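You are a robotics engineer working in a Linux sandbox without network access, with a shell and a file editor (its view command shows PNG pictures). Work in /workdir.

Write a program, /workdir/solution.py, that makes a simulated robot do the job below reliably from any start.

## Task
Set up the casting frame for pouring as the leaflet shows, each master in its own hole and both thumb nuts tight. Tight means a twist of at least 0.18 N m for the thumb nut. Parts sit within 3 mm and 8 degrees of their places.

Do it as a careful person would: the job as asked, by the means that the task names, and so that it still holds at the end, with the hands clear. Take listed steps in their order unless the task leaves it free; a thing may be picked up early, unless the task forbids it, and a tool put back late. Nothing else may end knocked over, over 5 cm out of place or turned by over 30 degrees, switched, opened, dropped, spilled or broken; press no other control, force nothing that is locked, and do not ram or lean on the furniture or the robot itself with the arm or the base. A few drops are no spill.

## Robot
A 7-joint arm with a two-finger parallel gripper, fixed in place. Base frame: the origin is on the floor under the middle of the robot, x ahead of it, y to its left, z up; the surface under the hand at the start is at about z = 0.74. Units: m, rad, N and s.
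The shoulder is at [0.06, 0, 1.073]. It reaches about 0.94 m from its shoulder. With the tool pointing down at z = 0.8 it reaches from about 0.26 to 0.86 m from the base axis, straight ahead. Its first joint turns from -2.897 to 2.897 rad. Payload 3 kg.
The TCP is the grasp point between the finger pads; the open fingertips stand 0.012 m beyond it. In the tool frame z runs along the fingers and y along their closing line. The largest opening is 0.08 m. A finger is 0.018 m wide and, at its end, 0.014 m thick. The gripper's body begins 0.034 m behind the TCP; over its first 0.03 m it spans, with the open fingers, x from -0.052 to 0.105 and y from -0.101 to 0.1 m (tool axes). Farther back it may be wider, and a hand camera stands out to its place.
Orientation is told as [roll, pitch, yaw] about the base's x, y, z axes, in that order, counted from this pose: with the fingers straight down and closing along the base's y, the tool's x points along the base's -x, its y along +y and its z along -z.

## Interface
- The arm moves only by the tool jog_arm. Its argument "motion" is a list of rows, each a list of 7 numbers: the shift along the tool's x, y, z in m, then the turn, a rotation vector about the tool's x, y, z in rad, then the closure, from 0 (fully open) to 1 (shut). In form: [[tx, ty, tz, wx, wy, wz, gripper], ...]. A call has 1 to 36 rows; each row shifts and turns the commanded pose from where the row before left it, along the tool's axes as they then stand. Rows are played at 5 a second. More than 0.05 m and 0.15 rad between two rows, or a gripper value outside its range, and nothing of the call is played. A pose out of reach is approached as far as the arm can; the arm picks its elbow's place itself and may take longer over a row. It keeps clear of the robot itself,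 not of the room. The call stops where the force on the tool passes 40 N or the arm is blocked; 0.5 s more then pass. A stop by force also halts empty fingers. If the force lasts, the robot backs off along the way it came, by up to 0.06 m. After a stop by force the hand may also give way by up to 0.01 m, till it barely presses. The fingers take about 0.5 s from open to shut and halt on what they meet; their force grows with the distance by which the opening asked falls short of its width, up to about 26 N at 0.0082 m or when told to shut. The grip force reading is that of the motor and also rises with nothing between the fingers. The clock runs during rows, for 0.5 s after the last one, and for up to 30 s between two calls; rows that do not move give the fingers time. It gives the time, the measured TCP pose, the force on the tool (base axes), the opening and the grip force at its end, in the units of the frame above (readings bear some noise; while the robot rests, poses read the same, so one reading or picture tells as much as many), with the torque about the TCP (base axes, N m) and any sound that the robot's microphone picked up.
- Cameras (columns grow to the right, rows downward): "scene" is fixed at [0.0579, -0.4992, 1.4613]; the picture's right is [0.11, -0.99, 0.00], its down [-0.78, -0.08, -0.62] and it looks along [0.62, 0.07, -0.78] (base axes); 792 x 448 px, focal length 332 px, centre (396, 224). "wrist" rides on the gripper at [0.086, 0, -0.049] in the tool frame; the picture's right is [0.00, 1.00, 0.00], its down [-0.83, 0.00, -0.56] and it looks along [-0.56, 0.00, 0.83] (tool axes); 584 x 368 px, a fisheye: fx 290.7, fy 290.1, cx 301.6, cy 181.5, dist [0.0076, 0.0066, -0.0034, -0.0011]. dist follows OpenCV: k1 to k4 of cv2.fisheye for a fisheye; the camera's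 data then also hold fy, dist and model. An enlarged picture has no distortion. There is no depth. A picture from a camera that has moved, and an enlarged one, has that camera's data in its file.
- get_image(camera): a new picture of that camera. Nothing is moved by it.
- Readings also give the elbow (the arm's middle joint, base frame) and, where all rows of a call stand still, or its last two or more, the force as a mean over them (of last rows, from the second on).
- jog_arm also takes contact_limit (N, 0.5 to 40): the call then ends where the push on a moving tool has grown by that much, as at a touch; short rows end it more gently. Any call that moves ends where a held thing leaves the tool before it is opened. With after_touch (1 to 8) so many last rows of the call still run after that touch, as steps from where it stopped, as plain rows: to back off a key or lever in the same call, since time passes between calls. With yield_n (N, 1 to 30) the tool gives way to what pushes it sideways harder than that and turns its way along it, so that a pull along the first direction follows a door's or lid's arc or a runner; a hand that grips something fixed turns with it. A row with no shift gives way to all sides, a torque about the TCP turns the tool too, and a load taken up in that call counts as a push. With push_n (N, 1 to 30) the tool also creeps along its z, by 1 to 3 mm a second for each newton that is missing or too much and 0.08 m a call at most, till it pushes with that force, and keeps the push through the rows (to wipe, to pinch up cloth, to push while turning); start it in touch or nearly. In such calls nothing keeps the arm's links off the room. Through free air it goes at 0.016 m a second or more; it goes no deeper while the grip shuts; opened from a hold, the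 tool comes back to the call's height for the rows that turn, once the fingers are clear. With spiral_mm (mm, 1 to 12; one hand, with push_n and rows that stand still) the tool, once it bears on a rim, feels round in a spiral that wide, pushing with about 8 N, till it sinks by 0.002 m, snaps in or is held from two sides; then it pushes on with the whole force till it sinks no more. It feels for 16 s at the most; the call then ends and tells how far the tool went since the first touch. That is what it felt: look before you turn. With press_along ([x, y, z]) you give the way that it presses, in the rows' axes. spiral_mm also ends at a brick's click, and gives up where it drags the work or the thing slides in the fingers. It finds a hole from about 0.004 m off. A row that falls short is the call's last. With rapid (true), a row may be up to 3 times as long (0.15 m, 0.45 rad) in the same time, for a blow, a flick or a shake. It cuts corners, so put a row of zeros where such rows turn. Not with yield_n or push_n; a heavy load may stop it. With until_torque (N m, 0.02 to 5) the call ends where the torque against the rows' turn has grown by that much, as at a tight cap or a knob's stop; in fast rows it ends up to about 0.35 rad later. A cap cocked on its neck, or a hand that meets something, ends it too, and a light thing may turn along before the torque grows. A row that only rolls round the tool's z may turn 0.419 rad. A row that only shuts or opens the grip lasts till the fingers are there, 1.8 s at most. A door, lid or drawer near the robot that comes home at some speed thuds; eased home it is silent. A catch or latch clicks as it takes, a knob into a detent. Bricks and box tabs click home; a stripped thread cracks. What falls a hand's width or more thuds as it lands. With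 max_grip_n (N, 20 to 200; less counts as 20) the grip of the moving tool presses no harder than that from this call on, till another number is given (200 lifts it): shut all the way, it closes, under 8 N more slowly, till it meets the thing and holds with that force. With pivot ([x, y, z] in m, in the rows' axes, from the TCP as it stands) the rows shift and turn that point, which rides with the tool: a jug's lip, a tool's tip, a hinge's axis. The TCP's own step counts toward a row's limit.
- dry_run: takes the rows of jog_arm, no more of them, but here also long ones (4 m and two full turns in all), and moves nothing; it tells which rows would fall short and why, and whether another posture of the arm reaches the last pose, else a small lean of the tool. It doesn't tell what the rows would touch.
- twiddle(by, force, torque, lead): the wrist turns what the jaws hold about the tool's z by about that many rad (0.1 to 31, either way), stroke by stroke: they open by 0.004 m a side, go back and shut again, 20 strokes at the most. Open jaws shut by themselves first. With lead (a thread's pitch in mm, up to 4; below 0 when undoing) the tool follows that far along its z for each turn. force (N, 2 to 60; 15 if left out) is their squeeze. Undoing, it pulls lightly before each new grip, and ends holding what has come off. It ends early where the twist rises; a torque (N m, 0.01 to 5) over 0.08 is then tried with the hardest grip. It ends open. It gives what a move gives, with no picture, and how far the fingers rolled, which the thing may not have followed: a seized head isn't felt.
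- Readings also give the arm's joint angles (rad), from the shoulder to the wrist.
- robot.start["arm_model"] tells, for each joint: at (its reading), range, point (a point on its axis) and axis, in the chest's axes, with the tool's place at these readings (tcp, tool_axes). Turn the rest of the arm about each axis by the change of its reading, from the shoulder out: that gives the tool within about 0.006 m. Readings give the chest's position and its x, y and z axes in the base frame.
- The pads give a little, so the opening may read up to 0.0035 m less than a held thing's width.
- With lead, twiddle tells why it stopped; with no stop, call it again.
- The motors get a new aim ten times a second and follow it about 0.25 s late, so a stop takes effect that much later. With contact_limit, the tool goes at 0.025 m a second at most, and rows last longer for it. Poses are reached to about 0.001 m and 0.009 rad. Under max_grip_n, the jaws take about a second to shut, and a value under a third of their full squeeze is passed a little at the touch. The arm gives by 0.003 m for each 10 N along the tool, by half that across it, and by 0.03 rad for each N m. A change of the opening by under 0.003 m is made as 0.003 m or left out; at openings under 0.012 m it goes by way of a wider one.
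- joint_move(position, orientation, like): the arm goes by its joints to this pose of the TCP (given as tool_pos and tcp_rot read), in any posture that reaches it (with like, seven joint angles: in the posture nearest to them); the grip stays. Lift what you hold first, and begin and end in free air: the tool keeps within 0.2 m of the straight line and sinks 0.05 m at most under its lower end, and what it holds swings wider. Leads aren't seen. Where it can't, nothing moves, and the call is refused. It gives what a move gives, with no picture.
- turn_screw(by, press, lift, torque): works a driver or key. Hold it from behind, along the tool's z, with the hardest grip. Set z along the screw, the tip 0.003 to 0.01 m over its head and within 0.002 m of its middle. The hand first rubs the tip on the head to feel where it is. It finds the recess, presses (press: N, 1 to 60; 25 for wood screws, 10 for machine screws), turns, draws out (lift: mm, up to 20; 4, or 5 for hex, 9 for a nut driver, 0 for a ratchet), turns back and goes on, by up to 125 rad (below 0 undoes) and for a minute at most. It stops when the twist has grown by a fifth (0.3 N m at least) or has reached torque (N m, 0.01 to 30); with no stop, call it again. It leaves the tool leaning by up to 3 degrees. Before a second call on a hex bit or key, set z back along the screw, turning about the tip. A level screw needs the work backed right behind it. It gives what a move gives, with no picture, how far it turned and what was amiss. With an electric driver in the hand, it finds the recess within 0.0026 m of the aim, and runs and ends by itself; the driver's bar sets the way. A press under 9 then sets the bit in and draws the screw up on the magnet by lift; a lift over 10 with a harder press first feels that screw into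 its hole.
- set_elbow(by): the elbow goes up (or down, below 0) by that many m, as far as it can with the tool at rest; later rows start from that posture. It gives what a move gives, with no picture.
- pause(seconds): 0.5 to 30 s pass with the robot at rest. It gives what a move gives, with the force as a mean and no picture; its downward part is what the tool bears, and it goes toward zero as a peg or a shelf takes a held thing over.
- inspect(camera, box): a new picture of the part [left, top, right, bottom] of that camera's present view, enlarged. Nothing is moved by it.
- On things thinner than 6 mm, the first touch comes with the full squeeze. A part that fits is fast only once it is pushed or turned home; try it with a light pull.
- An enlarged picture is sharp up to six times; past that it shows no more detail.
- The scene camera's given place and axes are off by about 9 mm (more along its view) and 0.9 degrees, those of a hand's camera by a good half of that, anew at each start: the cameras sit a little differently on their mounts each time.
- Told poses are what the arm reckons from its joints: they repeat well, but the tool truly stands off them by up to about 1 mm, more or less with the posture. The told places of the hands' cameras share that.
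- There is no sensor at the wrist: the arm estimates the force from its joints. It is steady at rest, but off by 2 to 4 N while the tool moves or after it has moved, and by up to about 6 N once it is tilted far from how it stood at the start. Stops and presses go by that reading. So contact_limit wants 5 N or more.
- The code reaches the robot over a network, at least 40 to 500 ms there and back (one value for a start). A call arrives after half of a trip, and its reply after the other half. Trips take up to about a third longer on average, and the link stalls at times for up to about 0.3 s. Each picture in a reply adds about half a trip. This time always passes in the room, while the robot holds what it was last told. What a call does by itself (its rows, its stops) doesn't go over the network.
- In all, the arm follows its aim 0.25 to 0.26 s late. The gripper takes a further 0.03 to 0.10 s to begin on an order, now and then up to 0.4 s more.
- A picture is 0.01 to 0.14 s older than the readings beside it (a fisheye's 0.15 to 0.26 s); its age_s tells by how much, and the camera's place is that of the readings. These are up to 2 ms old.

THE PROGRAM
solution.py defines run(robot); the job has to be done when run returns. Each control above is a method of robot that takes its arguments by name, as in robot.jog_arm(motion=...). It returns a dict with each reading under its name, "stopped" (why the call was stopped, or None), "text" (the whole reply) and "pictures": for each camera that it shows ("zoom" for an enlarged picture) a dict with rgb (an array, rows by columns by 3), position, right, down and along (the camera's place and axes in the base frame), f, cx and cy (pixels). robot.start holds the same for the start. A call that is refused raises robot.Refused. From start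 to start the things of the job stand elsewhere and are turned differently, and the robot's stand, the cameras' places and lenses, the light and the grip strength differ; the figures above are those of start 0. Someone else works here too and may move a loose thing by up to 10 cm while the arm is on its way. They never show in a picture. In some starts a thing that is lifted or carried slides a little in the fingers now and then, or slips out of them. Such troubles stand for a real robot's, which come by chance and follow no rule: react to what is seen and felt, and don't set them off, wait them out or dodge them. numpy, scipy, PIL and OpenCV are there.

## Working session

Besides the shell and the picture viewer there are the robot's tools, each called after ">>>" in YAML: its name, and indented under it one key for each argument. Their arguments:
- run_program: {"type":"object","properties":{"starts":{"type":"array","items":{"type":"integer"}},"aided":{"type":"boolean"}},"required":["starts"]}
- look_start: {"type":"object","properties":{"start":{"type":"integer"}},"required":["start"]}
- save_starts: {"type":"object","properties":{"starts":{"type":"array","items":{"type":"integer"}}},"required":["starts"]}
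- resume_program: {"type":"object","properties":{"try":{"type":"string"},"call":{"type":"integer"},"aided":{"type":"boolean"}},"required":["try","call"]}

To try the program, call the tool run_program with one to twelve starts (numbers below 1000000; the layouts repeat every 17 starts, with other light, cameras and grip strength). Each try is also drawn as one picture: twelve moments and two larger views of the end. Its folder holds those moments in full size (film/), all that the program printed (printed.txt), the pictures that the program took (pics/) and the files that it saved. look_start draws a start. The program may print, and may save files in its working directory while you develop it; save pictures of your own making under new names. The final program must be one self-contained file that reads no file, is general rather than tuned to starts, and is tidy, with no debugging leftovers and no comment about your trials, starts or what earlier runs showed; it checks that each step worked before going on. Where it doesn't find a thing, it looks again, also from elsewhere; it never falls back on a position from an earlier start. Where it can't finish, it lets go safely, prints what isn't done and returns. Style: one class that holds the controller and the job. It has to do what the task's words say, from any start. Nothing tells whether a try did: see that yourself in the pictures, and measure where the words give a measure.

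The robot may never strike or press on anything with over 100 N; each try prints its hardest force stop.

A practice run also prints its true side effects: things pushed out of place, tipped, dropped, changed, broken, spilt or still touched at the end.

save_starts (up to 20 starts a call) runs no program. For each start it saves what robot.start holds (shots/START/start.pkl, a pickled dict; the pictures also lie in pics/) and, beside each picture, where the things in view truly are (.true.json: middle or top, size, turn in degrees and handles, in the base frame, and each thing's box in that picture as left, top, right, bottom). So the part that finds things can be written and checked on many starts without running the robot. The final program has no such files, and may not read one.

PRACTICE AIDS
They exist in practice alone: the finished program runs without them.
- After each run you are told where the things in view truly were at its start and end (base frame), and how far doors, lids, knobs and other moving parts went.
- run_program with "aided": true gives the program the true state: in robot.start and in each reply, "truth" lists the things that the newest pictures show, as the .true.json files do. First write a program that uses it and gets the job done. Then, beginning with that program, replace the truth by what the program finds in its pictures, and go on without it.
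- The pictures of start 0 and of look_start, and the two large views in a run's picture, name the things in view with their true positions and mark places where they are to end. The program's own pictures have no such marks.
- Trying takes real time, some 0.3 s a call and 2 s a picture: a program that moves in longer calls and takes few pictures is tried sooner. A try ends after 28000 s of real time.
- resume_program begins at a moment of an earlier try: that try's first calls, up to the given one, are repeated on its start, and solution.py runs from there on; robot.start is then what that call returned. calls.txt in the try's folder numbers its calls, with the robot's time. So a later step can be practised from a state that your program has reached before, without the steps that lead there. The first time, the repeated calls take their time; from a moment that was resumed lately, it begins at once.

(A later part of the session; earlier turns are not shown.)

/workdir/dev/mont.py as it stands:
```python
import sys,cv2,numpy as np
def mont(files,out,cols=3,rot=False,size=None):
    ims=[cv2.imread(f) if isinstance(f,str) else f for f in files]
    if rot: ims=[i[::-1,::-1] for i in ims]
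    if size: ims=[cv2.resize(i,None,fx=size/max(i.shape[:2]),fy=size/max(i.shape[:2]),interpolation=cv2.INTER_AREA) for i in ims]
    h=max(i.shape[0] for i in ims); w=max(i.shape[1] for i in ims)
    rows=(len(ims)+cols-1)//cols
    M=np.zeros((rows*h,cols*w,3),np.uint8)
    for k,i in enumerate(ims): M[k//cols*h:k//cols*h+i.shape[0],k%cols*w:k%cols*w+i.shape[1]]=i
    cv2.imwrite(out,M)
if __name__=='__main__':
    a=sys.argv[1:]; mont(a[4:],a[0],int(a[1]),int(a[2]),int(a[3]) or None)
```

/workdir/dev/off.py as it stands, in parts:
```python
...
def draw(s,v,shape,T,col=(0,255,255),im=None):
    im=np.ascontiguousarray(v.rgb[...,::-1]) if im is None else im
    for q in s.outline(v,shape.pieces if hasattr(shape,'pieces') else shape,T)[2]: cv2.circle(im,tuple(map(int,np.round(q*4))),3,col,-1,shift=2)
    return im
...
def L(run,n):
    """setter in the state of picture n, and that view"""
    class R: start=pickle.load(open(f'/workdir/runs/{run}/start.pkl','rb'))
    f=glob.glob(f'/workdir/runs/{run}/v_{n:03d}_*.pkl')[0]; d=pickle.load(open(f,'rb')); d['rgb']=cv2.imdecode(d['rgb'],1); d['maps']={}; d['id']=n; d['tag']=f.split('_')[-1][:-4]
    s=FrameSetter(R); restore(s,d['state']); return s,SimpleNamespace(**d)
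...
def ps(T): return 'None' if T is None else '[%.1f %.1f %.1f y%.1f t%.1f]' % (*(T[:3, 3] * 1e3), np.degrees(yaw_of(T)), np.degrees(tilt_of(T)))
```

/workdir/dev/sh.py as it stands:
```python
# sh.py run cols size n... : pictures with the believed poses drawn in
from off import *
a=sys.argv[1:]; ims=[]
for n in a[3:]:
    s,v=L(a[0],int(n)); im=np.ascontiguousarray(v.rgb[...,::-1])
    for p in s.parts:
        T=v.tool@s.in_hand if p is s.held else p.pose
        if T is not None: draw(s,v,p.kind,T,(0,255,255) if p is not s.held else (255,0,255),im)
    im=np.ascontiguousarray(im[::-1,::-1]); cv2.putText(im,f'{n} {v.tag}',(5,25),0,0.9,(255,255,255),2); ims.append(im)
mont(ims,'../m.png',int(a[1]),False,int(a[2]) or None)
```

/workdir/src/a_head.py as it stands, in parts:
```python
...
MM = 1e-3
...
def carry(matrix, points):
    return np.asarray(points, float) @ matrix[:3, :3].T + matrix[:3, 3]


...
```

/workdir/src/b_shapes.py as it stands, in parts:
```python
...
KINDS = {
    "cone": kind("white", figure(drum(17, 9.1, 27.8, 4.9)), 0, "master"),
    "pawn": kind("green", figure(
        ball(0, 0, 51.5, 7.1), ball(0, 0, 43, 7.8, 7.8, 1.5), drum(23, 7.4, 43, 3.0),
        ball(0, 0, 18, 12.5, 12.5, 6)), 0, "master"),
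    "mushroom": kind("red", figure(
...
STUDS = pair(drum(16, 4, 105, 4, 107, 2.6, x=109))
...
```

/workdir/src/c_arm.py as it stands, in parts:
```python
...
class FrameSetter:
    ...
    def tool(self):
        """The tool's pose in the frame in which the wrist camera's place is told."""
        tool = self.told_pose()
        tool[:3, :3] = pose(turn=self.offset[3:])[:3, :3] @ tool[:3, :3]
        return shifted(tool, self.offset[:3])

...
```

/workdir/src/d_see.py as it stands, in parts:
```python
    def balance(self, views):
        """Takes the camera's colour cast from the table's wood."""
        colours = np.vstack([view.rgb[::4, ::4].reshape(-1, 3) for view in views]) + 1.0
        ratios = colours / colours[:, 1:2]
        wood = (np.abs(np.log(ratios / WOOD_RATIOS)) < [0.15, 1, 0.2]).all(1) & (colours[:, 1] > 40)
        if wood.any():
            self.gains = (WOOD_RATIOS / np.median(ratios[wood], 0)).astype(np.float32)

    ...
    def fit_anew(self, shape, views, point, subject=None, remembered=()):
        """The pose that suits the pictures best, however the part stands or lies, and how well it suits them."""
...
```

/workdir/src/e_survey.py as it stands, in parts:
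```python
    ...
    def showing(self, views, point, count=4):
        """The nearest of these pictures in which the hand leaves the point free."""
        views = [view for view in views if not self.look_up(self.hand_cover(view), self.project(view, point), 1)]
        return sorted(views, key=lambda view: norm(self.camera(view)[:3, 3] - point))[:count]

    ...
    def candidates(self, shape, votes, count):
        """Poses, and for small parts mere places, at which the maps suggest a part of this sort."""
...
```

```bash
cd /workdir; grep -v "fit_plate\|lower False\| fit v" runs/015_start0/log.txt | cut -c1-190 | head -170
```

```text
  26.1 #16  calibrate True n6 mount [ 5.6 -3.6 -1.2] [-8.  -1.6  3.5] plate [638.4 -42.9 739.7 y-88.0 t0.0]
  53.2 #36  spot_parts leaflet [872.3 -125.1 739.7 y-88.6 t0.0] missing ['cone', 'cone']
 105.7 #56  spot_parts leaflet [871.8 -123.7 739.7 y-88.4 t0.1] missing []
 105.7 #56  ===== cone 0 real 152
 146.4 #62  fit_anew v29 [803.4 -121.3 739.6 y-3.8 t0.0] 0.89
 146.4 #62  plan_placing at [ 0.   0.  19.7] pitch 0 w 19.8 goal [659.6 -95.9 749.7 y17.2 t0.0]
 163.4 #72  pick width 18.9 force [-0.3, 0.6, -1.9] [-0.2  0.1 20.1] [  0.3   0.3 -15.2]
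 166.4 #74  measure_held [-0.7  0.3 20. ] [  0.9   0.6 -16.1] TRUE d[ 1.7  0.2 -1.8] tilt 0 vs 1
 172.8 #80  measure_held [-0.8  0.  20.1] [  0.4  -0.1 -16.4] TRUE d[ 1.2  0.  -1.5] tilt 1 vs 1
 178.0 #84  insert [0.9 0.1 -1.2 y-0.0 t0.2]
 192.2 #93  fit_anew v37 [661.0 -96.1 749.9 y16.8 t1.3] 0.88
 192.2 #93  is_home True [0.5 -0.1 0.2 y0.0 t1.3]
 192.2 #93  fit_part [0.5 -0.1 0.2 y0.0 t1.3]
 192.2 #93  ===== mushroom 1 real 201
 203.2 #99  fit_anew v40 [740.2 -292.7 739.6 y-139.7 t0.1] 0.77
 203.2 #99  plan_placing at [-0.1  0.  43.6] pitch 0 w 26.0 goal [657.9 -24.1 749.7 y-88.0 t0.0]
 219.2 #109  pick width 24.2 force [-0.4, 0.6, 0.0] [ 0.3  0.2 43.4] [  -0.2    0.4 -149.8]
 223.3 #111  measure_held [-0.4 -0.1 43.5] [   0.9   -0.4 -149.9] TRUE d[ 1.9  0.3 -1.5] tilt 1 vs 1
 229.6 #117  measure_held [-0.4 -0.  43.5] [   0.8   -0.4 -150. ] TRUE d[ 1.8  1.  -1.3] tilt 1 vs 0
 234.7 #121  insert [0.1 0.0 -0.7 y-0.1 t0.3]
 247.6 #130  fit_anew v48 [658.1 -23.7 749.4 y-88.7 t1.5] 0.88
 247.6 #130  is_home True [-0.3 0.2 -0.3 y-0.6 t1.5]
 247.6 #130  fit_part [-0.3 0.2 -0.3 y-0.6 t1.5]
 247.6 #130  ===== penguin 2 real 242
 259.9 #136  fit_anew v51 [785.4 -413.9 739.5 y-33.5 t0.0] 0.75
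 259.9 #136  plan_parking penguin at [-1.9 -1.1 35.2] pitch 24 w 19.0 goal [400.0 -586.0 739.7 y-75.0 t0.0]
 276.9 #146  pick width 21.6 force [-0.6, -0.3, -0.4] [11.9 -0.  33.5] [ -6.2  23.  -29.9]
 281.9 #148  measure_held [11.8 -0.1 36.6] [ -7.4  22.9 -31.8] TRUE d[ 0.6 -0.6 -1.2] tilt 1 vs 1
 288.6 #152       ! jog_arm stopped in row 8: the force on the tool changed by as much a force: [0.2, -0.1, -1.1] wrist_torque: [0.07, -0.08, -0.01] width: 0.02
 293.4 #155  set_down 
 303.6 #161  fit_anew v56 [399.9 -586.3 739.9 y-75.6 t0.0] 0.89
 303.6 #161  plan_placing at [-0.1 -0.1 35.6] pitch 0 w 19.0 goal [656.7 11.9 749.7 y-88.1 t0.0]
 320.2 #171  pick width 21.6 force [-1.0, 0.5, -1.8] [-0.3 -0.2 35.7] [ -0.3  -0.  -30.4]
 326.4 #173  measure_held [-0.2 -0.  35.7] [ -0.2   0.1 -31. ] TRUE d[-0.1 -0.8  0.1] tilt 0 vs 0
 332.3 #179  measure_held [-0.2  0.1 35.7] [ -0.    0.1 -30.7] TRUE d[-0.4 -0.9 -0.2] tilt 0 vs 0
 337.4 #183  insert [-0.2 0.2 -0.1 y0.2 t0.0]
 350.4 #192  fit_anew v64 [656.5 12.2 749.5 y-88.0 t0.2] 0.95
 350.4 #192  is_home True [-0.1 0.3 -0.2 y0.2 t0.2]
 350.4 #192  fit_part [-0.1 0.3 -0.2 y0.2 t0.2]
 350.4 #192  ===== pawn 3 real 309
 362.9 #198  fit_anew v67 [708.6 -369.7 739.7 y7.3 t0.0] 0.93
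 362.9 #198  plan_placing at [ 0.1 -0.1 44.9] pitch 0 w 15.4 goal [658.5 -59.8 749.7 y91.9 t0.0]
 380.0 #208  pick width 14.3 force [-0.8, -0.3, -0.5] [-0.3  0.  44.9] [ 0. -0. 30.]
 384.5 #210  measure_held [-0.4  1.  44.8] [ 1.4 -0.5 29.7] TRUE d[ 0.7  0.3 -0.9] tilt 1 vs 2
 391.0 #216  measure_held [-0.5  1.  44.8] [ 1.3 -0.6 29.3] TRUE d[ 0.5  1.1 -0.8] tilt 0 vs 0
 396.2 #220  insert [-0.0 -0.3 -0.4 y-0.0 t0.3]
 409.3 #229  fit_anew v75 [659.1 -59.9 749.4 y4.7 t0.3] 0.96
 409.3 #229  is_home True [-0.1 0.2 -0.2 y-0.0 t0.3]
 409.3 #229  fit_part [-0.1 0.2 -0.2 y-0.0 t0.3]
 409.3 #229  ===== cone 4 real 353
 422.3 #235  fit_anew v78 [665.9 -511.1 739.6 y-9.6 t0.0] 0.92
 422.3 #235  plan_parking cone None
 433.1 #241  fit_anew v81 [618.4 -554.2 739.8 y50.4 t0.1] 0.91
 433.1 #241  plan_parking owl at [-0.   1.3 33.4] pitch 0 w 26.5 goal [400.0 -586.0 739.7 y30.0 t0.0]
 452.3 #251  pick width 25.7 force [-0.6, 0.7, -1.1] [-0.9 -0.2 33.4] [ 0.2 -0.  74.9]
 456.1 #253  measure_held [-1.3 -0.1 33.5] [-0.2 -0.8 74.9] TRUE d[-0.6 -1.2 -0.9] tilt 0 vs 1
 463.3 #258       ! jog_arm stopped in row 8: the force on the tool changed by as much a force: [-0.5, 0.4, -0.3] wrist_torque: [0.14, -0.05, -0.05] width: 0.0257
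 468.3 #261  set_down 
 479.6 #267  fit_anew v86 [665.9 -511.1 739.8 y-23.6 t0.0] 0.90
 479.6 #267  plan_parking cone None
 483.1 #269  empty_hand 
 505.4 #289  spot_parts leaflet [872.6 -125.0 739.7 y-88.4 t0.1] missing []
 539.7 #295  fit_anew v99 [665.8 -511.1 739.8 y14.0 t0.0] 0.89
 539.7 #295  plan_placing at [-1.2  1.3 22.9] pitch 12 w 19.7 goal [615.7 10.4 749.7 y62.2 t0.0]
 556.6 #305  pick width 18.5 force [-0.1, -0.5, -1.1] [ 3.  -0.  23.2] [ 4.9 11.8 45.1]
 562.8 #307  measure_held [ 3.4 -0.  23.4] [ 5.5 13.  44.6] TRUE d[ 0.6  0.2 -1.2] tilt 0 vs 1
 569.2 #313  measure_held [ 3.1 -0.  23.4] [ 5.3 12.1 44.8] TRUE d[ 1.1  0.3 -0.4] tilt 1 vs 0
 574.2 #317  insert [-0.3 -0.5 -0.2 y0.0 t0.5]
 589.3 #326  fit_anew v107 [616.7 10.4 749.4 y62.5 t1.4] 0.85
 589.3 #326  is_home True [-0.1 -0.3 -0.3 y0.0 t1.4]
 589.3 #326  fit_part [-0.1 -0.3 -0.3 y0.0 t1.4]
 589.3 #326  ===== rabbit 5 real 504
 598.5 #332  fit_anew v110 [504.0 -136.5 739.7 y132.2 t0.0] 0.95
 598.5 #332  plan_placing at [-0.  -6.8 43.8] pitch 12 w 10.7 goal [620.1 -97.3 749.7 y-88.1 t0.0]
 613.9 #342  pick width 9.9 force [-1.1, 0.3, 0.6] [-2.5  0.  44. ] [-9.5 -9.3 89.6]
 620.5 #344  measure_held [-2.   0.1 44.2] [-8.9 -9.1 88.7] TRUE d[1.6 0.9 0.3] tilt 0 vs 0
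 620.5 #345  SETBACK in insert the hand has no room with the rabbit as it is held
 622.4 #346  plan_parking rabbit at [ 0.  -6.9 43.7] pitch 12 w 9.7 goal [428.0 310.0 739.7 y150.0 t0.0]
 628.3 #348  measure_held [-1.9  0.3 44.3] [-8.7 -9.1 89.3] TRUE d[2.9 1.  0.3] tilt 1 vs 0
 635.5 #353       ! jog_arm stopped in row 7: the force on the tool changed by as much a force: [-0.3, 0.4, 1.9] wrist_torque: [0.01, -0.01, 0.03] width: 0.0097
 640.3 #356  set_down 
 641.4 #357  empty_hand 
 665.4 #377  spot_parts leaflet [872.7 -124.1 739.7 y-88.6 t0.1] missing []
 708.9 #383  fit_anew v127 [427.5 310.0 739.8 y147.3 t0.1] 0.93
 708.9 #383  plan_placing at [-0.5 -1.6 22.1] pitch 12 w 19.9 goal [619.8 -97.1 749.7 y-87.9 t0.0]
 726.4 #393  pick width 18.9 force [-0.5, 0.9, -0.8] [-3.4  0.1 21.7] [-10.8  -8.4 104.6]
 732.8 #395  measure_held [-3.5 -0.  21.7] [-10.1  -8.2 104.3] TRUE d[ 1.6  0.2 -0. ] tilt 0 vs 1
 739.2 #401  measure_held [-3.6 -0.  21.7] [-10.1  -8.2 104.3] TRUE d[ 1.3  0.5 -0.1] tilt 0 vs 0
 744.6 #405  insert [0.3 -0.1 -0.1 y0.0 t0.3]
 761.5 #414  fit_anew v135 [621.0 -97.6 750.0 y-88.2 t0.1] 0.93
 761.5 #414  is_home True [0.4 -0.4 0.4 y-0.2 t0.1]
 761.5 #414  fit_part [0.4 -0.4 0.4 y-0.2 t0.1]
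 761.5 #414  ===== owl 6 real 662
 775.1 #420  fit_anew v138 [399.9 -586.3 739.9 y30.2 t0.1] 0.91
 775.1 #420  plan_placing at [ 0.   1.3 43. ] pitch 0 w 26.6 goal [618.9 -25.2 749.7 y-88.0 t0.0]
 794.8 #430  pick width 25.5 force [-0.9, 0.2, -3.3] [ 1.1  0.4 42.5] [   0.     0.2 -104.8]
 800.8 #432  measure_held [ 1.3  0.2 42.6] [   0.1   -0.1 -104.7] TRUE d[ 1.4  0.4 -0.4] tilt 0 vs 0
 807.0 #438  measure_held [ 1.2  0.2 42.7] [   0.1   -0.2 -104.7] TRUE d[ 1.7  0.  -0.6] tilt 0 vs 0
 812.1 #442  insert [-0.2 0.7 -0.3 y0.1 t0.3]
 826.2 #451  fit_anew v146 [618.1 -25.3 748.9 y-88.3 t0.2] 0.93
 826.2 #451  is_home True [-0.0 0.5 -0.7 y-0.3 t0.2]
 826.2 #451  fit_part [-0.0 0.5 -0.7 y-0.3 t0.2]
 826.2 #451  ===== cat 7 real 715
 837.5 #457  fit_anew v149 [567.1 -212.0 740.0 y-112.8 t0.0] 0.80
 837.5 #457  plan_placing at [ 0.1 -3.4 54.3] pitch 0 w 12.8 goal [618.9 -61.3 749.7 y-88.0 t0.0]
 853.5 #467  pick width 13.6 force [-0.8, -0.2, -1.6] [-2.  -2.5 54.3] [  -0.4    0.  -135. ]
 856.5 #469  measure_held [-2.5  2.2 54.2] [   2.4    5.2 -132.6] TRUE d[ 1.3 -1.9 -0.1] tilt 5 vs 5
 863.1 #475  measure_held [-2.5  2.1 54.1] [   2.4    5.2 -132.5] TRUE d[ 0.7 -1.9 -0.1] tilt 0 vs 0
 868.5 #479  insert [0.1 0.6 0.3 y0.0 t0.2]
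 881.3 #488  fit_anew v157 [619.5 -61.4 749.4 y-87.6 t0.3] 0.92
 881.3 #488  is_home True [-0.0 0.3 -0.3 y0.3 t0.3]
 881.3 #488  fit_part [-0.0 0.3 -0.3 y0.3 t0.3]
 881.3 #488  ===== long wall 8 real 763
 893.2 #494  fit_anew v160 [657.8 231.5 746.1 y78.1 t0.1] 0.87
 893.2 #494  plan_placing at [ 9.  0. 68.] pitch 0 w 6.0 goal [684.0 -41.1 747.7 y92.0 t0.0]
 906.3 #504  pick width 5.5 force [-0.4, 1.3, -2.0] [ 9.4  0.  68. ] [0.  0.1 0. ]
 909.9 #506  measure_held [ 9.7  0.  68. ] [ 0.   0.2 -0.1] TRUE d[0.4 1.1 0.1] tilt 0 vs 0
 916.1 #512  measure_held [ 9.5 -0.1 68. ] [ 0.  -0.  -0.2] TRUE d[0.7 1.7 0.4] tilt 0 vs 0
 921.4 #516  insert [0.2 -1.2 1.4 y-0.1 t0.1]
 934.9 #525  fit_anew v168 [683.9 -40.9 748.9 y-87.9 t0.4] 0.91
 934.9 #525  is_home True [-0.1 0.3 1.2 y0.1 t0.4]
 934.9 #525  fit_part [-0.1 0.3 1.2 y0.1 t0.4]
 934.9 #525  ===== long wall 9 real 812
 944.6 #531  fit_anew v171 [705.0 222.0 745.0 y78.2 t0.3] 0.85
 944.6 #531  plan_placing at [-9.  0. 72.] pitch 0 w 6.0 goal [592.7 -44.3 747.7 y92.0 t0.0]
 957.3 #541  pick width 5.5 force [-0.5, -0.6, -1.5] [-9.6  0.  72.1] [-0.  -0.3  0. ]
 961.5 #543  measure_held [-9.8 -0.2 71.9] [ 0.  -0.8 -0.1] TRUE d[ 0.8  1.2 -1.1] tilt 0 vs 1
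 967.4 #549  measure_held [-9.8 -0.2 71.9] [ 0.  -0.8 -0.1] TRUE d[ 1.5  1.2 -1.2] tilt 1 vs 0
 972.9 #553  insert [0.5 -0.5 0.5 y0.1 t0.4]
 986.3 #562  fit_anew v179 [593.6 -45.3 749.4 y-87.9 t0.4] 0.87
 986.3 #562  is_home True [0.4 0.2 1.7 y0.3 t0.4]
 986.3 #562  fit_part [0.4 0.2 1.7 y0.3 t0.4]
 986.3 #562  ===== short wall 10 real 860
 996.2 #568  fit_anew v182 [563.8 250.3 745.3 y78.2 t0.1] 0.95
 996.2 #568  plan_placing at [18.  0. 68.] pitch 12 w 6.0 goal [641.4 -122.9 747.7 y1.8 t0.0]
1009.2 #578  pick width 5.7 force [0.4, 0.0, -1.2] [ 3.1 -0.  70.6] [ -0. -12.   0.]
1013.4 #580  measure_held [-5.1  0.1 79.5] [  0.  -21.   -0.1] TRUE d[ 1.2 -0.7  0.2] tilt 9 vs 9
1018.1 #585  measure_held [-5.1  0.1 79.5] [  0.  -21.   -0.1] TRUE d[ 0.6 -0.4  0.9] tilt 1 vs 0
1034.7 #590  insert [-1.0 0.2 2.2 y0.0 t0.2]
1048.5 #599  fit_anew v190 [641.4 -121.7 748.2 y1.8 t0.3] 0.89
1048.5 #599  is_home True [-0.1 0.5 0.6 y0.1 t0.3]
1048.5 #599  fit_part [-0.1 0.5 0.6 y0.1 t0.3]
1048.5 #599  ===== short wall 11 real 933
1058.6 #605  fit_anew v193 [611.3 240.7 744.8 y78.2 t0.2] 0.95
1058.6 #605  plan_placing at [-27.   0.  72.] pitch 0 w 6.0 goal [636.9 36.8 747.7 y1.7 t0.0]
1071.3 #615  pick width 5.5 force [-0.2, -1.4, -1.2] [-27.2   0.   71.3] [ 0.  -0.2  0. ]
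1075.3 #617  measure_held [-27.   -0.2  71.3] [-0.  -0.2 -0. ] TRUE d[ 1.4 -0.2 -1.6] tilt 0 vs 0
1079.7 #622  measure_held [-26.9  -0.2  71.3] [-0.  -0.1  0. ] TRUE d[ 0.6 -0.5 -0.8] tilt 0 vs 0
1096.8 #627       ! jog_arm stopped in row 28: the force on the tool changed by as much  force: [0.8, -1.2, 2.4] wrist_torque: [0.37, -0.07, 0.02] width: 0.0055
1096.8 #627  insert [-0.1 -0.4 0.0 y0.2 t0.3]
1110.0 #636  fit_anew v201 [634.9 36.4 748.3 y1.8 t0.3] 0.93
1110.0 #636  is_home True [0.2 0.5 0.6 y-0.1 t0.3]
1110.0 #636  fit_part [0.2 0.5 0.6 y-0.1 t0.3]
1110.0 #636  ===== clamp bar 12 real 1004
1121.3 #642  fit_anew v204 [457.9 -367.2 739.7 y107.0 t0.0] 0.90
1121.3 #642  plan_placing at [ 0.   0.  13.5] pitch 0 w 20.0 goal [637.3 -43.6 819.7 y-88.2 t0.0]
1134.8 #652  pick width 19.8 force [-1.6, 0.8, -2.4] [-0.1 -0.  13.8] [  -0.4   -0.  -180. ]
1141.4 #654  measure_held [-0.1 -0.1 13.9] [ -0.   -0.  179.9] TRUE d[ 1.2  0.5 -0.1] tilt 0 vs 0
1141.4 #655  SETBACK in insert the plate is not where it was
1142.5 #656  plan_parking clamp bar at [ 0.1 -0.1 13.9] pitch 0 w 19.8 goal [468.0 446.0 739.7 y-120.0 t0.0]
1147.3 #658  measure_held [-0.1 -0.1 13.9] [ -0.   -0.  179.9] TRUE d[ 0.8  0.4 -0.4] tilt 0 vs 0
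1154.4 #663       ! jog_arm stopped in row 7: the force on the tool changed by as much a force: [0.4, -0.7, 0.0] wrist_torque: [0.26, 0.17, -0.13] width: 0.0198
1159.7 #666  set_down 
1160.8 #667  empty_hand 
1186.4 #687  spot_parts leaflet [872.3 -125.2 739.7 y-88.3 t0.1] missing []
1210.2 #693  fit_anew v221 [467.8 446.1 739.5 y59.7 t0.0] 0.95
1210.2 #693  plan_placing at [ 0.   0.  13.5] pitch 0 w 20.0 goal [637.2 -42.5 819.7 y92.2 t0.0]
1214.9 #696  SETBACK in pick the clamp bar has been moved
1218.4 #698  empty_hand 
1243.7 #718  spot_parts leaflet [872.9 -125.5 739.7 y-88.4 t0.1] missing []
```

View /workdir/runs/015_start3/film.png

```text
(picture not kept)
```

```bash
cd /workdir; grep -n "SETBACK in pick\|plan_placing.*w 19\.\|plan_placing.*w 18" runs/015_start3/log.txt | head -8 | cut -c1-150; grep -A400 "===== clamp" runs/015_start0/log.txt | grep " fit v\|fit_plate" | cut -c1-100 | head -14; awk '/===== thumb/{p=1} p' runs/015_start3/log.txt | grep -v "lower False" | cut -c1-170 | head -70
```

```text
10: 209.7 #82  plan_placing at [ 0.  -0.  20.1] pitch 0 w 19.7 goal [628.3 -143.2 749.7 y-154.9 t0.0]
28: 316.1 #133  plan_placing at [ 0.   0.  19.7] pitch 0 w 19.8 goal [629.2 -143.7 749.7 y100.1 t0.0]
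46: 427.6 #184  plan_placing at [-0.5  0.1 20.6] pitch 0 w 19.8 goal [629.0 -144.0 749.7 y40.0 t0.0]
86: 552.6 #258  plan_placing at [-0.1 -0.1 32.6] pitch 0 w 19.0 goal [639.0 -35.7 749.7 y-95.1 t0.0]
89: 569.3 #268  SETBACK in pick the fingers missed the penguin
94: 640.0 #296  plan_placing at [-0.1 -0.1 32.6] pitch 0 w 19.0 goal [638.5 -36.3 749.7 y-95.1 t0.0]
97: 655.9 #306  SETBACK in pick the fingers missed the penguin
102: 726.4 #334  plan_placing at [-0.1 -0.1 32.6] pitch 0 w 19.0 goal [638.6 -36.3 749.7 y-95.0 t0.0]
1125.6 #645  fit v207 0.96 moved [0.1 0.1 -0.0 y-0.0 t0.0]
1141.4 #654  fit v208 0.94 moved [-0.0 0.1 -0.1 y-0.1 t0.3]
1141.4 #655  fit_plate v209 0.06 moved [-7.9 13.5 0.0 y-1.5 t0.0]
1147.3 #658  fit v210 0.95 moved [-0.0 0.1 -0.1 y-0.1 t0.3]
1186.4 #687  fit_plate v218 0.69 moved [-1.1 -0.1 -0.1 y0.4 t0.0]
1214.9 #696  fit v224 0.00 moved [0.0 -0.4 0.0 y-0.0 t0.0]
1243.7 #718  fit_plate v232 0.70 moved [0.4 -0.0 -0.1 y0.1 t0.0]
1271.7 #727  fit v238 0.96 moved [0.2 -0.0 -0.0 y0.0 t0.0]
1286.2 #736  fit v239 0.95 moved [0.0 -0.2 0.0 y0.0 t0.0]
1286.2 #737  fit_plate v240 0.14 moved [-15.0 8.5 0.0 y-0.5 t0.0]
1292.3 #740  fit v241 0.98 moved [0.0 -0.1 0.0 y-0.0 t0.1]
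1326.5 #769  fit_plate v249 0.69 moved [0.2 -0.1 -0.1 y0.0 t0.0]
1348.8 #778  fit v255 0.97 moved [-0.1 0.0 -0.0 y0.0 t0.0]
1363.8 #787  fit v256 0.95 moved [-0.0 0.1 -0.1 y0.1 t0.1]
3036.0 #1617  ===== thumb nut 13 real 2477
3046.3 #1623  fit_anew v540 [763.6 -39.1 757.7 y8.3 t179.4] 0.87
3046.3 #1623  plan_parking thumb nut None
3049.6 #1625  empty_hand 
3075.9 #1645  fit_plate v550 0.49 moved [-0.5 -5.5 -0.0 y-1.9 t0.0]
3075.9 #1645  spot_parts leaflet [839.5 -106.2 739.7 y-92.3 t0.0] missing []
3092.6 #1651  fit_anew v553 [763.4 -39.2 758.0 y4.9 t179.6] 0.83
3092.6 #1651  plan_parking thumb nut None
3095.4 #1653  empty_hand 
3121.5 #1673  fit_plate v563 0.32 moved [0.6 12.3 -0.1 y2.3 t0.0]
3121.5 #1673  spot_parts leaflet [839.2 -105.7 739.7 y-92.3 t0.1] missing []
3138.3 #1679  fit_anew v566 [763.6 -39.0 739.9 y-8.9 t0.0] 0.89
3138.3 #1679  plan_placing at [ 0.3  0.  17. ] pitch 0 w 29.9 goal [629.7 19.5 831.7 y-154.7 t0.0]
3145.5 #1682  fit v569 0.95 moved [0.6 -0.1 0.0 y0.0 t0.0]
3155.0 #1689  pick width 29.0 force [0.5, 0.2, -0.3] [ 0.1 -0.  17.4] [  -0.2   -0.3 -179.8]
3160.9 #1691  fit v570 0.99 moved [0.1 0.1 -0.0 y0.0 t0.3]
3160.9 #1691  measure_held [ 0.2 -0.1 17.5] [   0.1   -0.6 -179.8] TRUE d[-1.1  0.7  0.1] tilt 0 vs 0
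3160.9 #1692  fit_plate v571 0.37 moved [-0.7 -10.9 -0.0 y-0.2 t0.0]
3167.7 #1697  fit v572 0.99 moved [0.1 0.1 -0.0 y0.0 t0.3]
3167.7 #1697  measure_held [ 0.2 -0.1 17.4] [   0.    -0.6 -179.8] TRUE d[-1.1  0.7  0. ] tilt 0 vs 0
3167.7 #1698  fit_plate v573 0.88 moved [0.3 4.5 -0.0 y-0.2 t0.0]
3173.1 #1701       ! jog_arm stopped in row 6: the force on the tool changed by as much a force: [0.9, 0.2, -0.3] wrist_torque: [-0.28, 0.04, 0.1] width: 0.0288
3174.0 #1702  rise 11.2
3176.5 #1705  fit v574 0.91 moved [1.1 0.4 0.1 y-0.4 t6.1]
3176.5 #1705  measure_held [ 1.2 -0.5 17.3] [  9.3   2.9 179.6] TRUE d[-0.6  0.8 -0.3] tilt 7 vs 7
3176.5 #1706  fit_plate v575 0.85 moved [-0.0 0.1 -0.0 y-0.0 t0.0]
3181.9 #1709       ! jog_arm stopped in row 4: the force on the tool changed by as much a force: [-0.6, -1.6, -1.0] wrist_torque: [-0.03, -0.07, 0.15] width: 0.0288
3182.8 #1710  rise 9.7
3185.3 #1713  fit v576 0.98 moved [1.1 0.2 0.1 y-0.1 t6.2]
3185.3 #1713  measure_held [ 1.2 -0.3 17.4] [  -9.8   -2.2 -179.6] TRUE d[-0.8  0.9 -0.6] tilt 1 vs 1
3185.3 #1714  fit_plate v577 0.87 moved [-0.2 -0.1 -0.0 y0.1 t0.0]
3190.0 #1717       ! jog_arm stopped in row 5: the force on the tool changed by as much a force: [-0.9, -1.4, -1.1] wrist_torque: [-0.16, -0.09, 0.11] width: 0.0288
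3190.9 #1718  rise 8.9
3193.6 #1721  fit v578 0.97 moved [1.1 0.2 0.1 y-0.2 t6.4]
3193.6 #1721  measure_held [ 1.2 -0.3 17.3] [ -10.    -2.2 -179.6] TRUE d[-1.2 -0.1 -0.9] tilt 0 vs 0
3193.6 #1722  fit_plate v579 0.86 moved [-0.4 0.0 -0.0 y-0.0 t0.0]
3198.4 #1725       ! jog_arm stopped in row 4: the force on the tool changed by as much a force: [-0.7, -0.1, -0.1] wrist_torque: [-0.25, 0.03, 0.15] width: 0.0288
3199.3 #1726  rise 9.3
3202.0 #1729  fit v580 0.96 moved [1.2 0.3 0.1 y-0.1 t7.0]
3202.0 #1729  measure_held [ 1.3 -0.3 17.3] [ -10.9   -2.3 -179.5] TRUE d[-1.5  0.7  0.3] tilt 1 vs 1
3202.0 #1730  fit_plate v581 0.87 moved [0.4 0.1 -0.0 y0.0 t0.0]
3206.9 #1733       ! jog_arm stopped in row 4: the force on the tool changed by as much a force: [0.0, -0.4, 0.7] wrist_torque: [-0.22, -0.05, 0.09] width: 0.0288
3207.7 #1734  rise 8.7
3210.5 #1737  fit v582 0.95 moved [1.2 0.3 0.1 y-0.1 t7.0]
3210.5 #1737  measure_held [ 1.3 -0.3 17.3] [ -11.    -2.3 -179.5] TRUE d[-0.5  0.7  0.2] tilt 1 vs 0
3210.5 #1738  fit_plate v583 0.87 moved [-0.1 -0.1 -0.0 y-0.0 t0.0]
3216.3 #1741       ! jog_arm stopped in row 10: the force on the tool changed by as much  force: [-0.2, -1.5, 0.5] wrist_torque: [-0.15, 0.01, 0.15] width: 0.0288
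3216.3 #1741  insert [0.4 1.4 8.4 y0.0 t0.4]
3278.3 #1742       ! twiddle  force: [1.0, -1.1, 0.7] wrist_torque: [-0.1, -0.02, 0.12] width: 0.0447 fingers rolled: 18.5
3337.5 #1743       ! twiddle  force: [0.3, -1.0, 0.4] wrist_torque: [-0.09, 0.01, 0.03] width: 0.0445 fingers rolled: 15.708
3409.2 #1744       ! twiddle the grip shut on nothing force: [1.0, -2.0, 0.6] wrist_torque: [0.03, -0.02, 0.02] width: 0.0 fingers rolled: 10.297
3412.0 #1746  tighten False
3421.8 #1752  fit_anew v584 [629.1 20.4 831.4 y-106.8 t1.7] 0.86
3421.8 #1752  is_home False [-1.3 5.0 -0.3 y-0.0 t1.7]
3421.8 #1752  plan_placing at [ 0.1 -0.1 16.9] pitch 0 w 30.0 goal [624.0 20.6 831.7 y-109.9 t0.0]
3427.7 #1755  fit v587 0.85 moved [0.1 -0.4 0.0 y0.0 t0.0]
3438.1 #1762  pick width 29.6 force [-0.3, -2.6, -10.6] [ 0.2 -0.  17.5] [  -0.1   -0.3 -135.1]
3439.2 #1763       ! jog_arm stopped in row 4: the held thing left the tool; the commande force: [0.4, -0.5, 1.2] wrist_torque: [-0.22, -0.03, 0.02] width: 0.0
3439.2 #1763  SETBACK in travel the thumb nut slipped out of the fingers
3441.4 #1765  empty_hand 
3466.7 #1785  fit_plate v595 0.10 moved [17.5 11.2 -0.0 y-1.7 t0.0]
3466.7 #1785  spot_parts leaflet [839.8 -105.6 739.7 y-92.0 t0.0] missing []
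3487.6 #1792  fit_anew v598 [474.6 121.5 739.7 y17.7 t0.0] 0.85
3487.6 #1792  plan_placing at [ 0.3  0.  17. ] pitch 0 w 29.9 goal [624.0 20.6 831.7 y25.1 t0.0]
3493.2 #1795  fit v601 0.92 moved [-0.3 -0.0 0.1 y-0.0 t0.0]
3503.4 #1802  pick width 28.6 force [0.2, -1.2, -1.0] [-0.1 -0.  17.5] [-0.1  0.1 -0.4]
3504.7 #1803       ! jog_arm stopped in row 4: the held thing left the tool; the commande force: [0.4, -0.6, -0.6] wrist_torque: [-0.11, -0.07, -0.02] width: 0.0
3504.7 #1803  SETBACK in travel the thumb nut slipped out of the fingers
3507.3 #1805  empty_hand 
3533.0 #1825  fit_plate v609 0.20 moved [-11.2 12.4 -0.0 y-1.2 t0.0]
```

```bash
cd /workdir/dev; python3 sh.py 015_start3 3 520 571 573 575 569 570 584 && python3 - <<'E'
from off import *
ims=[]
for run,n in [('015_start0',209),('015_start0',224),('015_start0',240)]:
    s,v=L(run,n); im=np.ascontiguousarray(v.rgb[...,::-1])
    for p in s.parts[8:]:
        T=v.tool@s.in_hand if p is s.held else p.pose
        if T is not None: draw(s,v,p.kind,T,(0,255,255) if p is not s.held else (255,0,255),im)
    draw(s,v,STUDS,s.plate,(0,0,255),im)
    ims.append(cv2.resize(np.ascontiguousarray(im[::-1,::-1]),(520,int(520*im.shape[0]/im.shape[1]))))
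m=cv2.imread('../m.png'); h=max(i.shape[0] for i in ims); row=np.hstack([np.pad(i,((0,h-i.shape[0]),(0,0),(0,0))) for i in ims]); row=cv2.resize(row,(m.shape[1],int(row.shape[0]*m.shape[1]/row.shape[1])))
cv2.imwrite('../m.png',np.vstack([m,row]))
E
```

```text
(no output)
```

View /workdir/m.png

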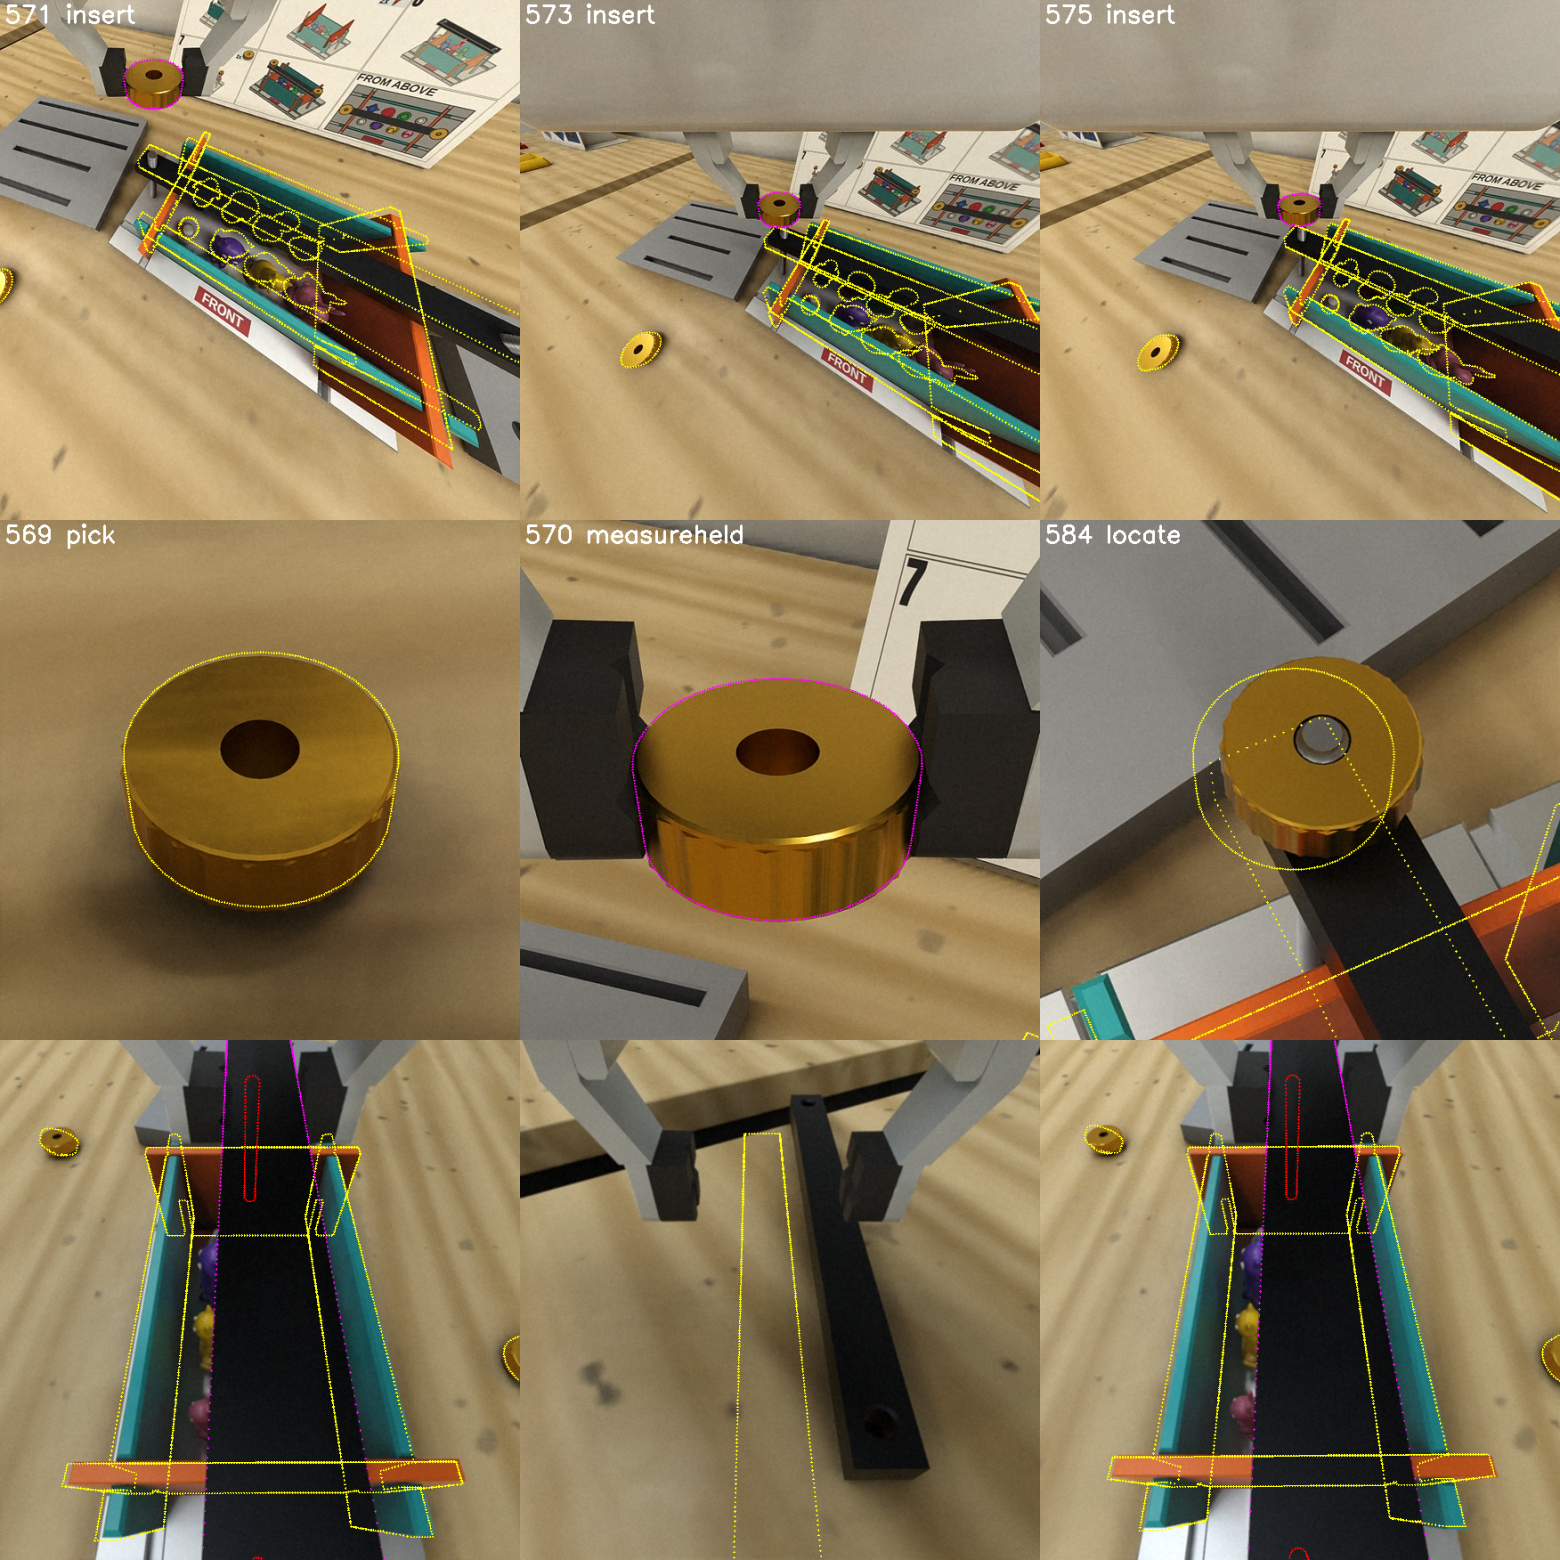

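```bash
cd /workdir; tail -qn1 runs/015_start*/log.txt; ls -l --time-style=full-iso runs/015_start*/start.pkl runs/015_start*/log.txt | cut -c30-; for r in 0 3; do awk '/===== long wall 8/{p=1} /===== clamp/{p=0} p' runs/015_start$r/log.txt | grep "fit_plate" | awk '{printf "%s:%s ",$4,$5}'; echo; done; grep "pick width\|plan_placing\|plan_parking\|=====\|is_home\|insert\|rise" runs/015_start3/log.txt | awk '/===== clamp/{exit} 1' | cut -c8-105 | sed 's/force \[[^]]*\]//; s/goal.*//' | awk '{$1="";printf "%s%s",($2=="=====")?"\n":" |",$0}' | sed 's/plan_placing at//g; s/pick width/W/g; s/is_home//g' | cut -c1-900
```

```text
1448.8 #841  END real 1271
4497.4 #2490  END real 4414
473 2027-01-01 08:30:11.659419810 +0000 runs/015_start0/log.txt
015 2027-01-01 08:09:01.164569287 +0000 runs/015_start0/start.pkl
244 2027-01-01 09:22:35.103788026 +0000 runs/015_start3/log.txt
018 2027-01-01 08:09:01.245113342 +0000 runs/015_start3/start.pkl
v165:0.77 v167:0.67 v176:0.73 v178:0.74 v187:0.68 v189:0.71 v198:0.68 v200:0.70 
v320:0.75 v322:0.69 v331:0.76 v333:0.80 v342:0.80 v344:0.82 v353:0.74 v355:0.65 

 ===== cone 0 real 197 |  [ 0. -0. 20.1] pitch 0 w 19.7 | W 18.9 [-0.7 0. 19.5] [ -0.1 0.3 -180. ] | SETBACK in insert the hand has no room with the cone as it is held | plan_parking cone at [ 0.4 0. 19.6] pitch 6 w 18.9 |  [ 0. 0. 19.7] pitch 0 w 19.8 | W 18.9 [-0.3 -0.1 19.2] [-0.3 -0.2 75.1] | SETBACK in insert the hand has no room with the cone as it is held | plan_parking cone at [ 0. -0.1 19.3] pitch 6 w 18.9 |  [-0.5 0.1 20.6] pitch 0 w 19.8 | W 18.9 [-0.7 -0. 20.1] [-0.1 0.1 14.9] | insert [0.2 0.1 -0.7 y-0.0 t0.1] |  True [0.7 -0.4 -0.0 y0.0 t1.1]
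 ===== mushroom 1 real 421 |  [ 0.8 -0.5 46.4] pitch 12 w 26.0 | W 23.9 [ 9.3 -0.1 45.9] [ -16.3 4.3 -148.9] | insert [-0.1 -0.3 -0.7 y0.0 t0.1] |  True [-0.5 0.1 -0.1 y-1.5 t0.9]
 ===== penguin 2 real 469 |  [-0.1 -0.1 32.6] pitch 0 w 19.0 |  [-0.1 -0.1 32.6] pitch 0 w 19.0 |  [-0.1 -0.1 32.6] pitch 0 w 19.0 |  [-0.1 -0.1 32.6] pitch 0 w 19.0 |  [-0.1 -0.1 32.6] pitch 0 w 19.0 |  [-0.1 -0.1 32.6] pitch 0 w 19.0 |  [-0.1 -0.1 32.6] pitch 0 w 19.0 |  [ 0.1 0.6 26.8] pitch 0 w 25.8 | W 24.8 [-0. -0.5 27.1] [ 0.2 -0.2 0. ] | insert [0.2 0.2 -0.1 y-0.1 t0.3] |  True [0.3 0.5 0.0 y0.9 t0.1]
 ===== pawn 3 real 1094 |  [ 0.1 -0. 56.2] pitch 0 w 13.9 | W 12.8 [-0.1 0.2 56.1] [0.2 0. 0.1] | insert [0.6 -0.3 -0.1 y-0.0 t0.4] |  True [0.8 0.4 -0.1 y-0.0 t0.1]
 ===== cone 4 real 1134 |  [-1. -1. 22.9] pitch 12 w 19.7 | W 18.7 [ 3. 0. 22.7] [ -4.5 11.5 -45.2] | insert [0.1 0.5 0.1 y0.0 t0.2] |  True [0.0 0.7 -0.0 y-0.0 t0.8]
 ===== rabbit 5 real 1177 | plan_parking rabbit at [ 1.5 3.2 25.3] pitch 0 w 24.7 | W 24.1 [-2. 2.9 25.8] [ 0.1 -0.7 164.8] |  [-0. -3.1 22.4] pitch 24 w 19.7 | W 18.9 [ 5.9 0. 21.3] [-18.8 19.1 -88.6] | SETBACK in insert the hand has no room with the rabbit as it is held | plan_parking rabbit at [ 0. -3. 21.8] pitch 25 w 18.9 |  [-0. -3.1 22.4] pitch 24 w 19.7 | W 18.9 [ 6.7 -0.1 21.5] [-19.3 18.8 -88.7] | insert [0.0 -0.1 0.0 y-0.0 t0.1] |  True [-0.3 0.7 0.1 y-0.3 t0.5]
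 ===== owl 6 real 1336 |  [ 0. 1.3 41.5] pitch 0 w 26.6 | W 25.4 [ 0.8 0.3 41.1] [ -0. -0.1 -104.8] | SETBACK in insert the hand has no room with the owl as it is held | plan_parking owl at [-0.1 1.1 41.1] pitch 1 w 25.4 |  [ 0. 1.3 41.5] pitch 0 w 26.6 | W 25.4 [ 1. 0.5 41.2] [ 0.4 0.2 -105.4] | SETBACK in insert the hand has no room with the owl as it is held | plan_parking owl at [-0.1 1.4 41.1] pitch 0 w 25.4 |  [ 0. 1.3 41.5] pitch 0 w 26.6 | W 25.4 [ 1.9 0.5 41.7] [ 0.1 0.2 -105.1] | insert [-0.0 0.3 0.0 y-0.1 t0.3] |  True [-0.1 0.6 -0.1 y0.3 t0.2]
 ===== cat 7 real 1549 |  [-1. -2.3 54.2] pitch 12 w 12.8 | W 13.4 [-12.3 -2.1 53.5] [ 14.1 -5.3 -134.2] | insert [-0.5 0.2 0.2 y0.3 t0.3] |  True [-0.4 0.3 -0.2 y0.2 t0.3]
 ===== long wall 8 real 1601 |  [ 9. 0. 68.] pitch 0 w 6.0 | W 5.7 [ 9.2 0. 68.6] [ 0. -0. -0.] | insert [-0.6 -0.1 1.3 y-0.0 t0.2] |  True [0.4 -0.8 1.1 y0.1 t0.1]
 ===== long wall 9 real 1655 |  [-9. 0. 72.] pitch 0 w 6.0 | W 5.5 [-8.7 -0. 72.3] [-0. 0.4 0. ] | insert [-0.3 -1.1 1.9 y-0.0 t0.3] |  True [0.0 0.1 1.4 y0.2 t0.1]
 ===== short wall 10 real 1703 |  [18. 0. 68.] pitch 12 w 6.0 | W 5.5 [ 2.5 0. 71. ] [ 0. -12.1 0. ] | insert [-1.2 0.7 0.9 y-0.2 t0.3] |  True [-0.3 0.8 0.3 y-0.1 t0.1]
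 ===== short wall 11 real 1772 |  [-18. 0. 68.] pitch 12 w 6.0 | W 5.5 [-3.6 0. 70.7] [ 0. 11.9 -0. ] | insert [2.2 -0.1 1.9 y-0.1 t0.2] |  True [1.2 0.9 0.8 y-0.3 t0.7]
```

```bash
cd /workdir; grep -A6 "pick width 18.9" runs/015_start3/log.txt | head -22 | grep "fit v\|measure" | cut -c1-150; cd dev; cat > t19.py <<'E'
from off import *
run=sys.argv[1]; n0=int(sys.argv[2]); name=sys.argv[3]
s,_=L(run,n0+9); vs=[L(run,n0+i)[1] for i in range(10)]; print([v.tag for v in vs]); s.balance(vs)
votes={h:s.votes(vs,h*MM,{KINDS[name].colour}) for h in (0,10,16,22,34,72)}
for p in s.parts: p.pose=None
K=KINDS[name]
for spot in s.candidates(K,votes,12):
    pt=spot[:3,3] if K.small else carry(spot,K.middle); sh=s.showing(vs,pt)
    T,sc=s.fit_anew(K,sh,pt,None,[] if K.small else [spot]) if len(sh)>1 else (None,0)
    print(np.round(pt*1e3),len(sh),ps(T),'%.2f'%sc)
im=np.hstack([votes[h][K.colour][100:420,150:360] for h in (10,22,34)]); cv2.imwrite('../m.png',cv2.resize(im[::-1]*255,None,fx=2,fy=2))
E
python3 t19.py 015_start0 9 cone
```

```text
 231.1 #94  fit v43 0.90 moved [-1.7 -0.1 0.0 y-0.0 t6.0]
 231.1 #94  measure_held [-2.4  0.1 19.5] [   9.3    0.4 -179.8] TRUE d[-1.   0.3 -0.7] tilt 0 vs 6
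 237.9 #98  fit v45 0.87 moved [-0.6 0.2 -0.4 y0.8 t1.1]
 337.1 #145  fit v60 0.90 moved [0.4 -1.4 0.0 y-0.6 t5.2]
 337.1 #145  measure_held [-1.8 -0.  19.2] [-3.6 -4.7 74.3] TRUE d[-0.7  1.1 -1. ] tilt 0 vs 5
 345.0 #149  fit v62 0.91 moved [0.4 -1.5 -0.0 y-0.6 t5.5]
 448.2 #196  fit v77 0.89 moved [1.3 -0.3 0.0 y0.8 t4.8]
 448.2 #196  measure_held [-2.1  0.  20.1] [-0.6 -4.8 15.6] TRUE d[-0.2  0.3 -0.7] tilt 0 vs 5
 455.2 #202  fit v79 0.92 moved [0.1 -0.0 -0.3 y-0.4 t0.2]
['survey', 'survey', 'survey', 'survey', 'survey', 'survey', 'survey', 'survey', 'survey', 'survey']
[888.  22. 754.] 4 [841.6 16.1 774.9 y103.0 t85.4] 0.40
[580. -42. 754.] 4 [584.5 -39.4 752.1 y-49.6 t54.3] 0.35
[1092. -178.  754.] 3 [1093.7 -176.4 736.4 y-0.2 t1.5] 0.26
[880.   6. 754.] 4 [877.1 5.0 736.8 y-2.0 t5.6] 0.42
[1092. -154.  754.] 3 [1071.1 -158.6 731.6 y95.0 t63.7] 0.33
[1084. -290.  754.] 4 [1082.2 -287.7 743.8 y10.7 t3.2] 0.43
[576. -62. 754.] 4 [578.6 -60.8 755.6 y-83.7 t24.6] 0.35
[1076. -174.  754.] 3 [1040.1 -167.9 747.0 y84.7 t58.8] 0.35
[ 800. -122.  754.] 4 [803.9 -122.7 741.1 y3.9 t7.1] 0.64
[ 664. -514.  754.] 4 [665.1 -512.9 740.9 y-3.7 t7.2] 0.63
[1092.  -54.  754.] 2 [1094.2 -54.1 745.5 y8.8 t3.6] 0.31
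[ 656. -498.  754.] 4 [663.6 -511.7 739.7 y-10.8 t0.0] 0.63[ WARN:0@6.196] global loadsave.cpp:1063 imwrite_ Unsupported depth image for selected encoder is fallbacked to CV_8U.
```

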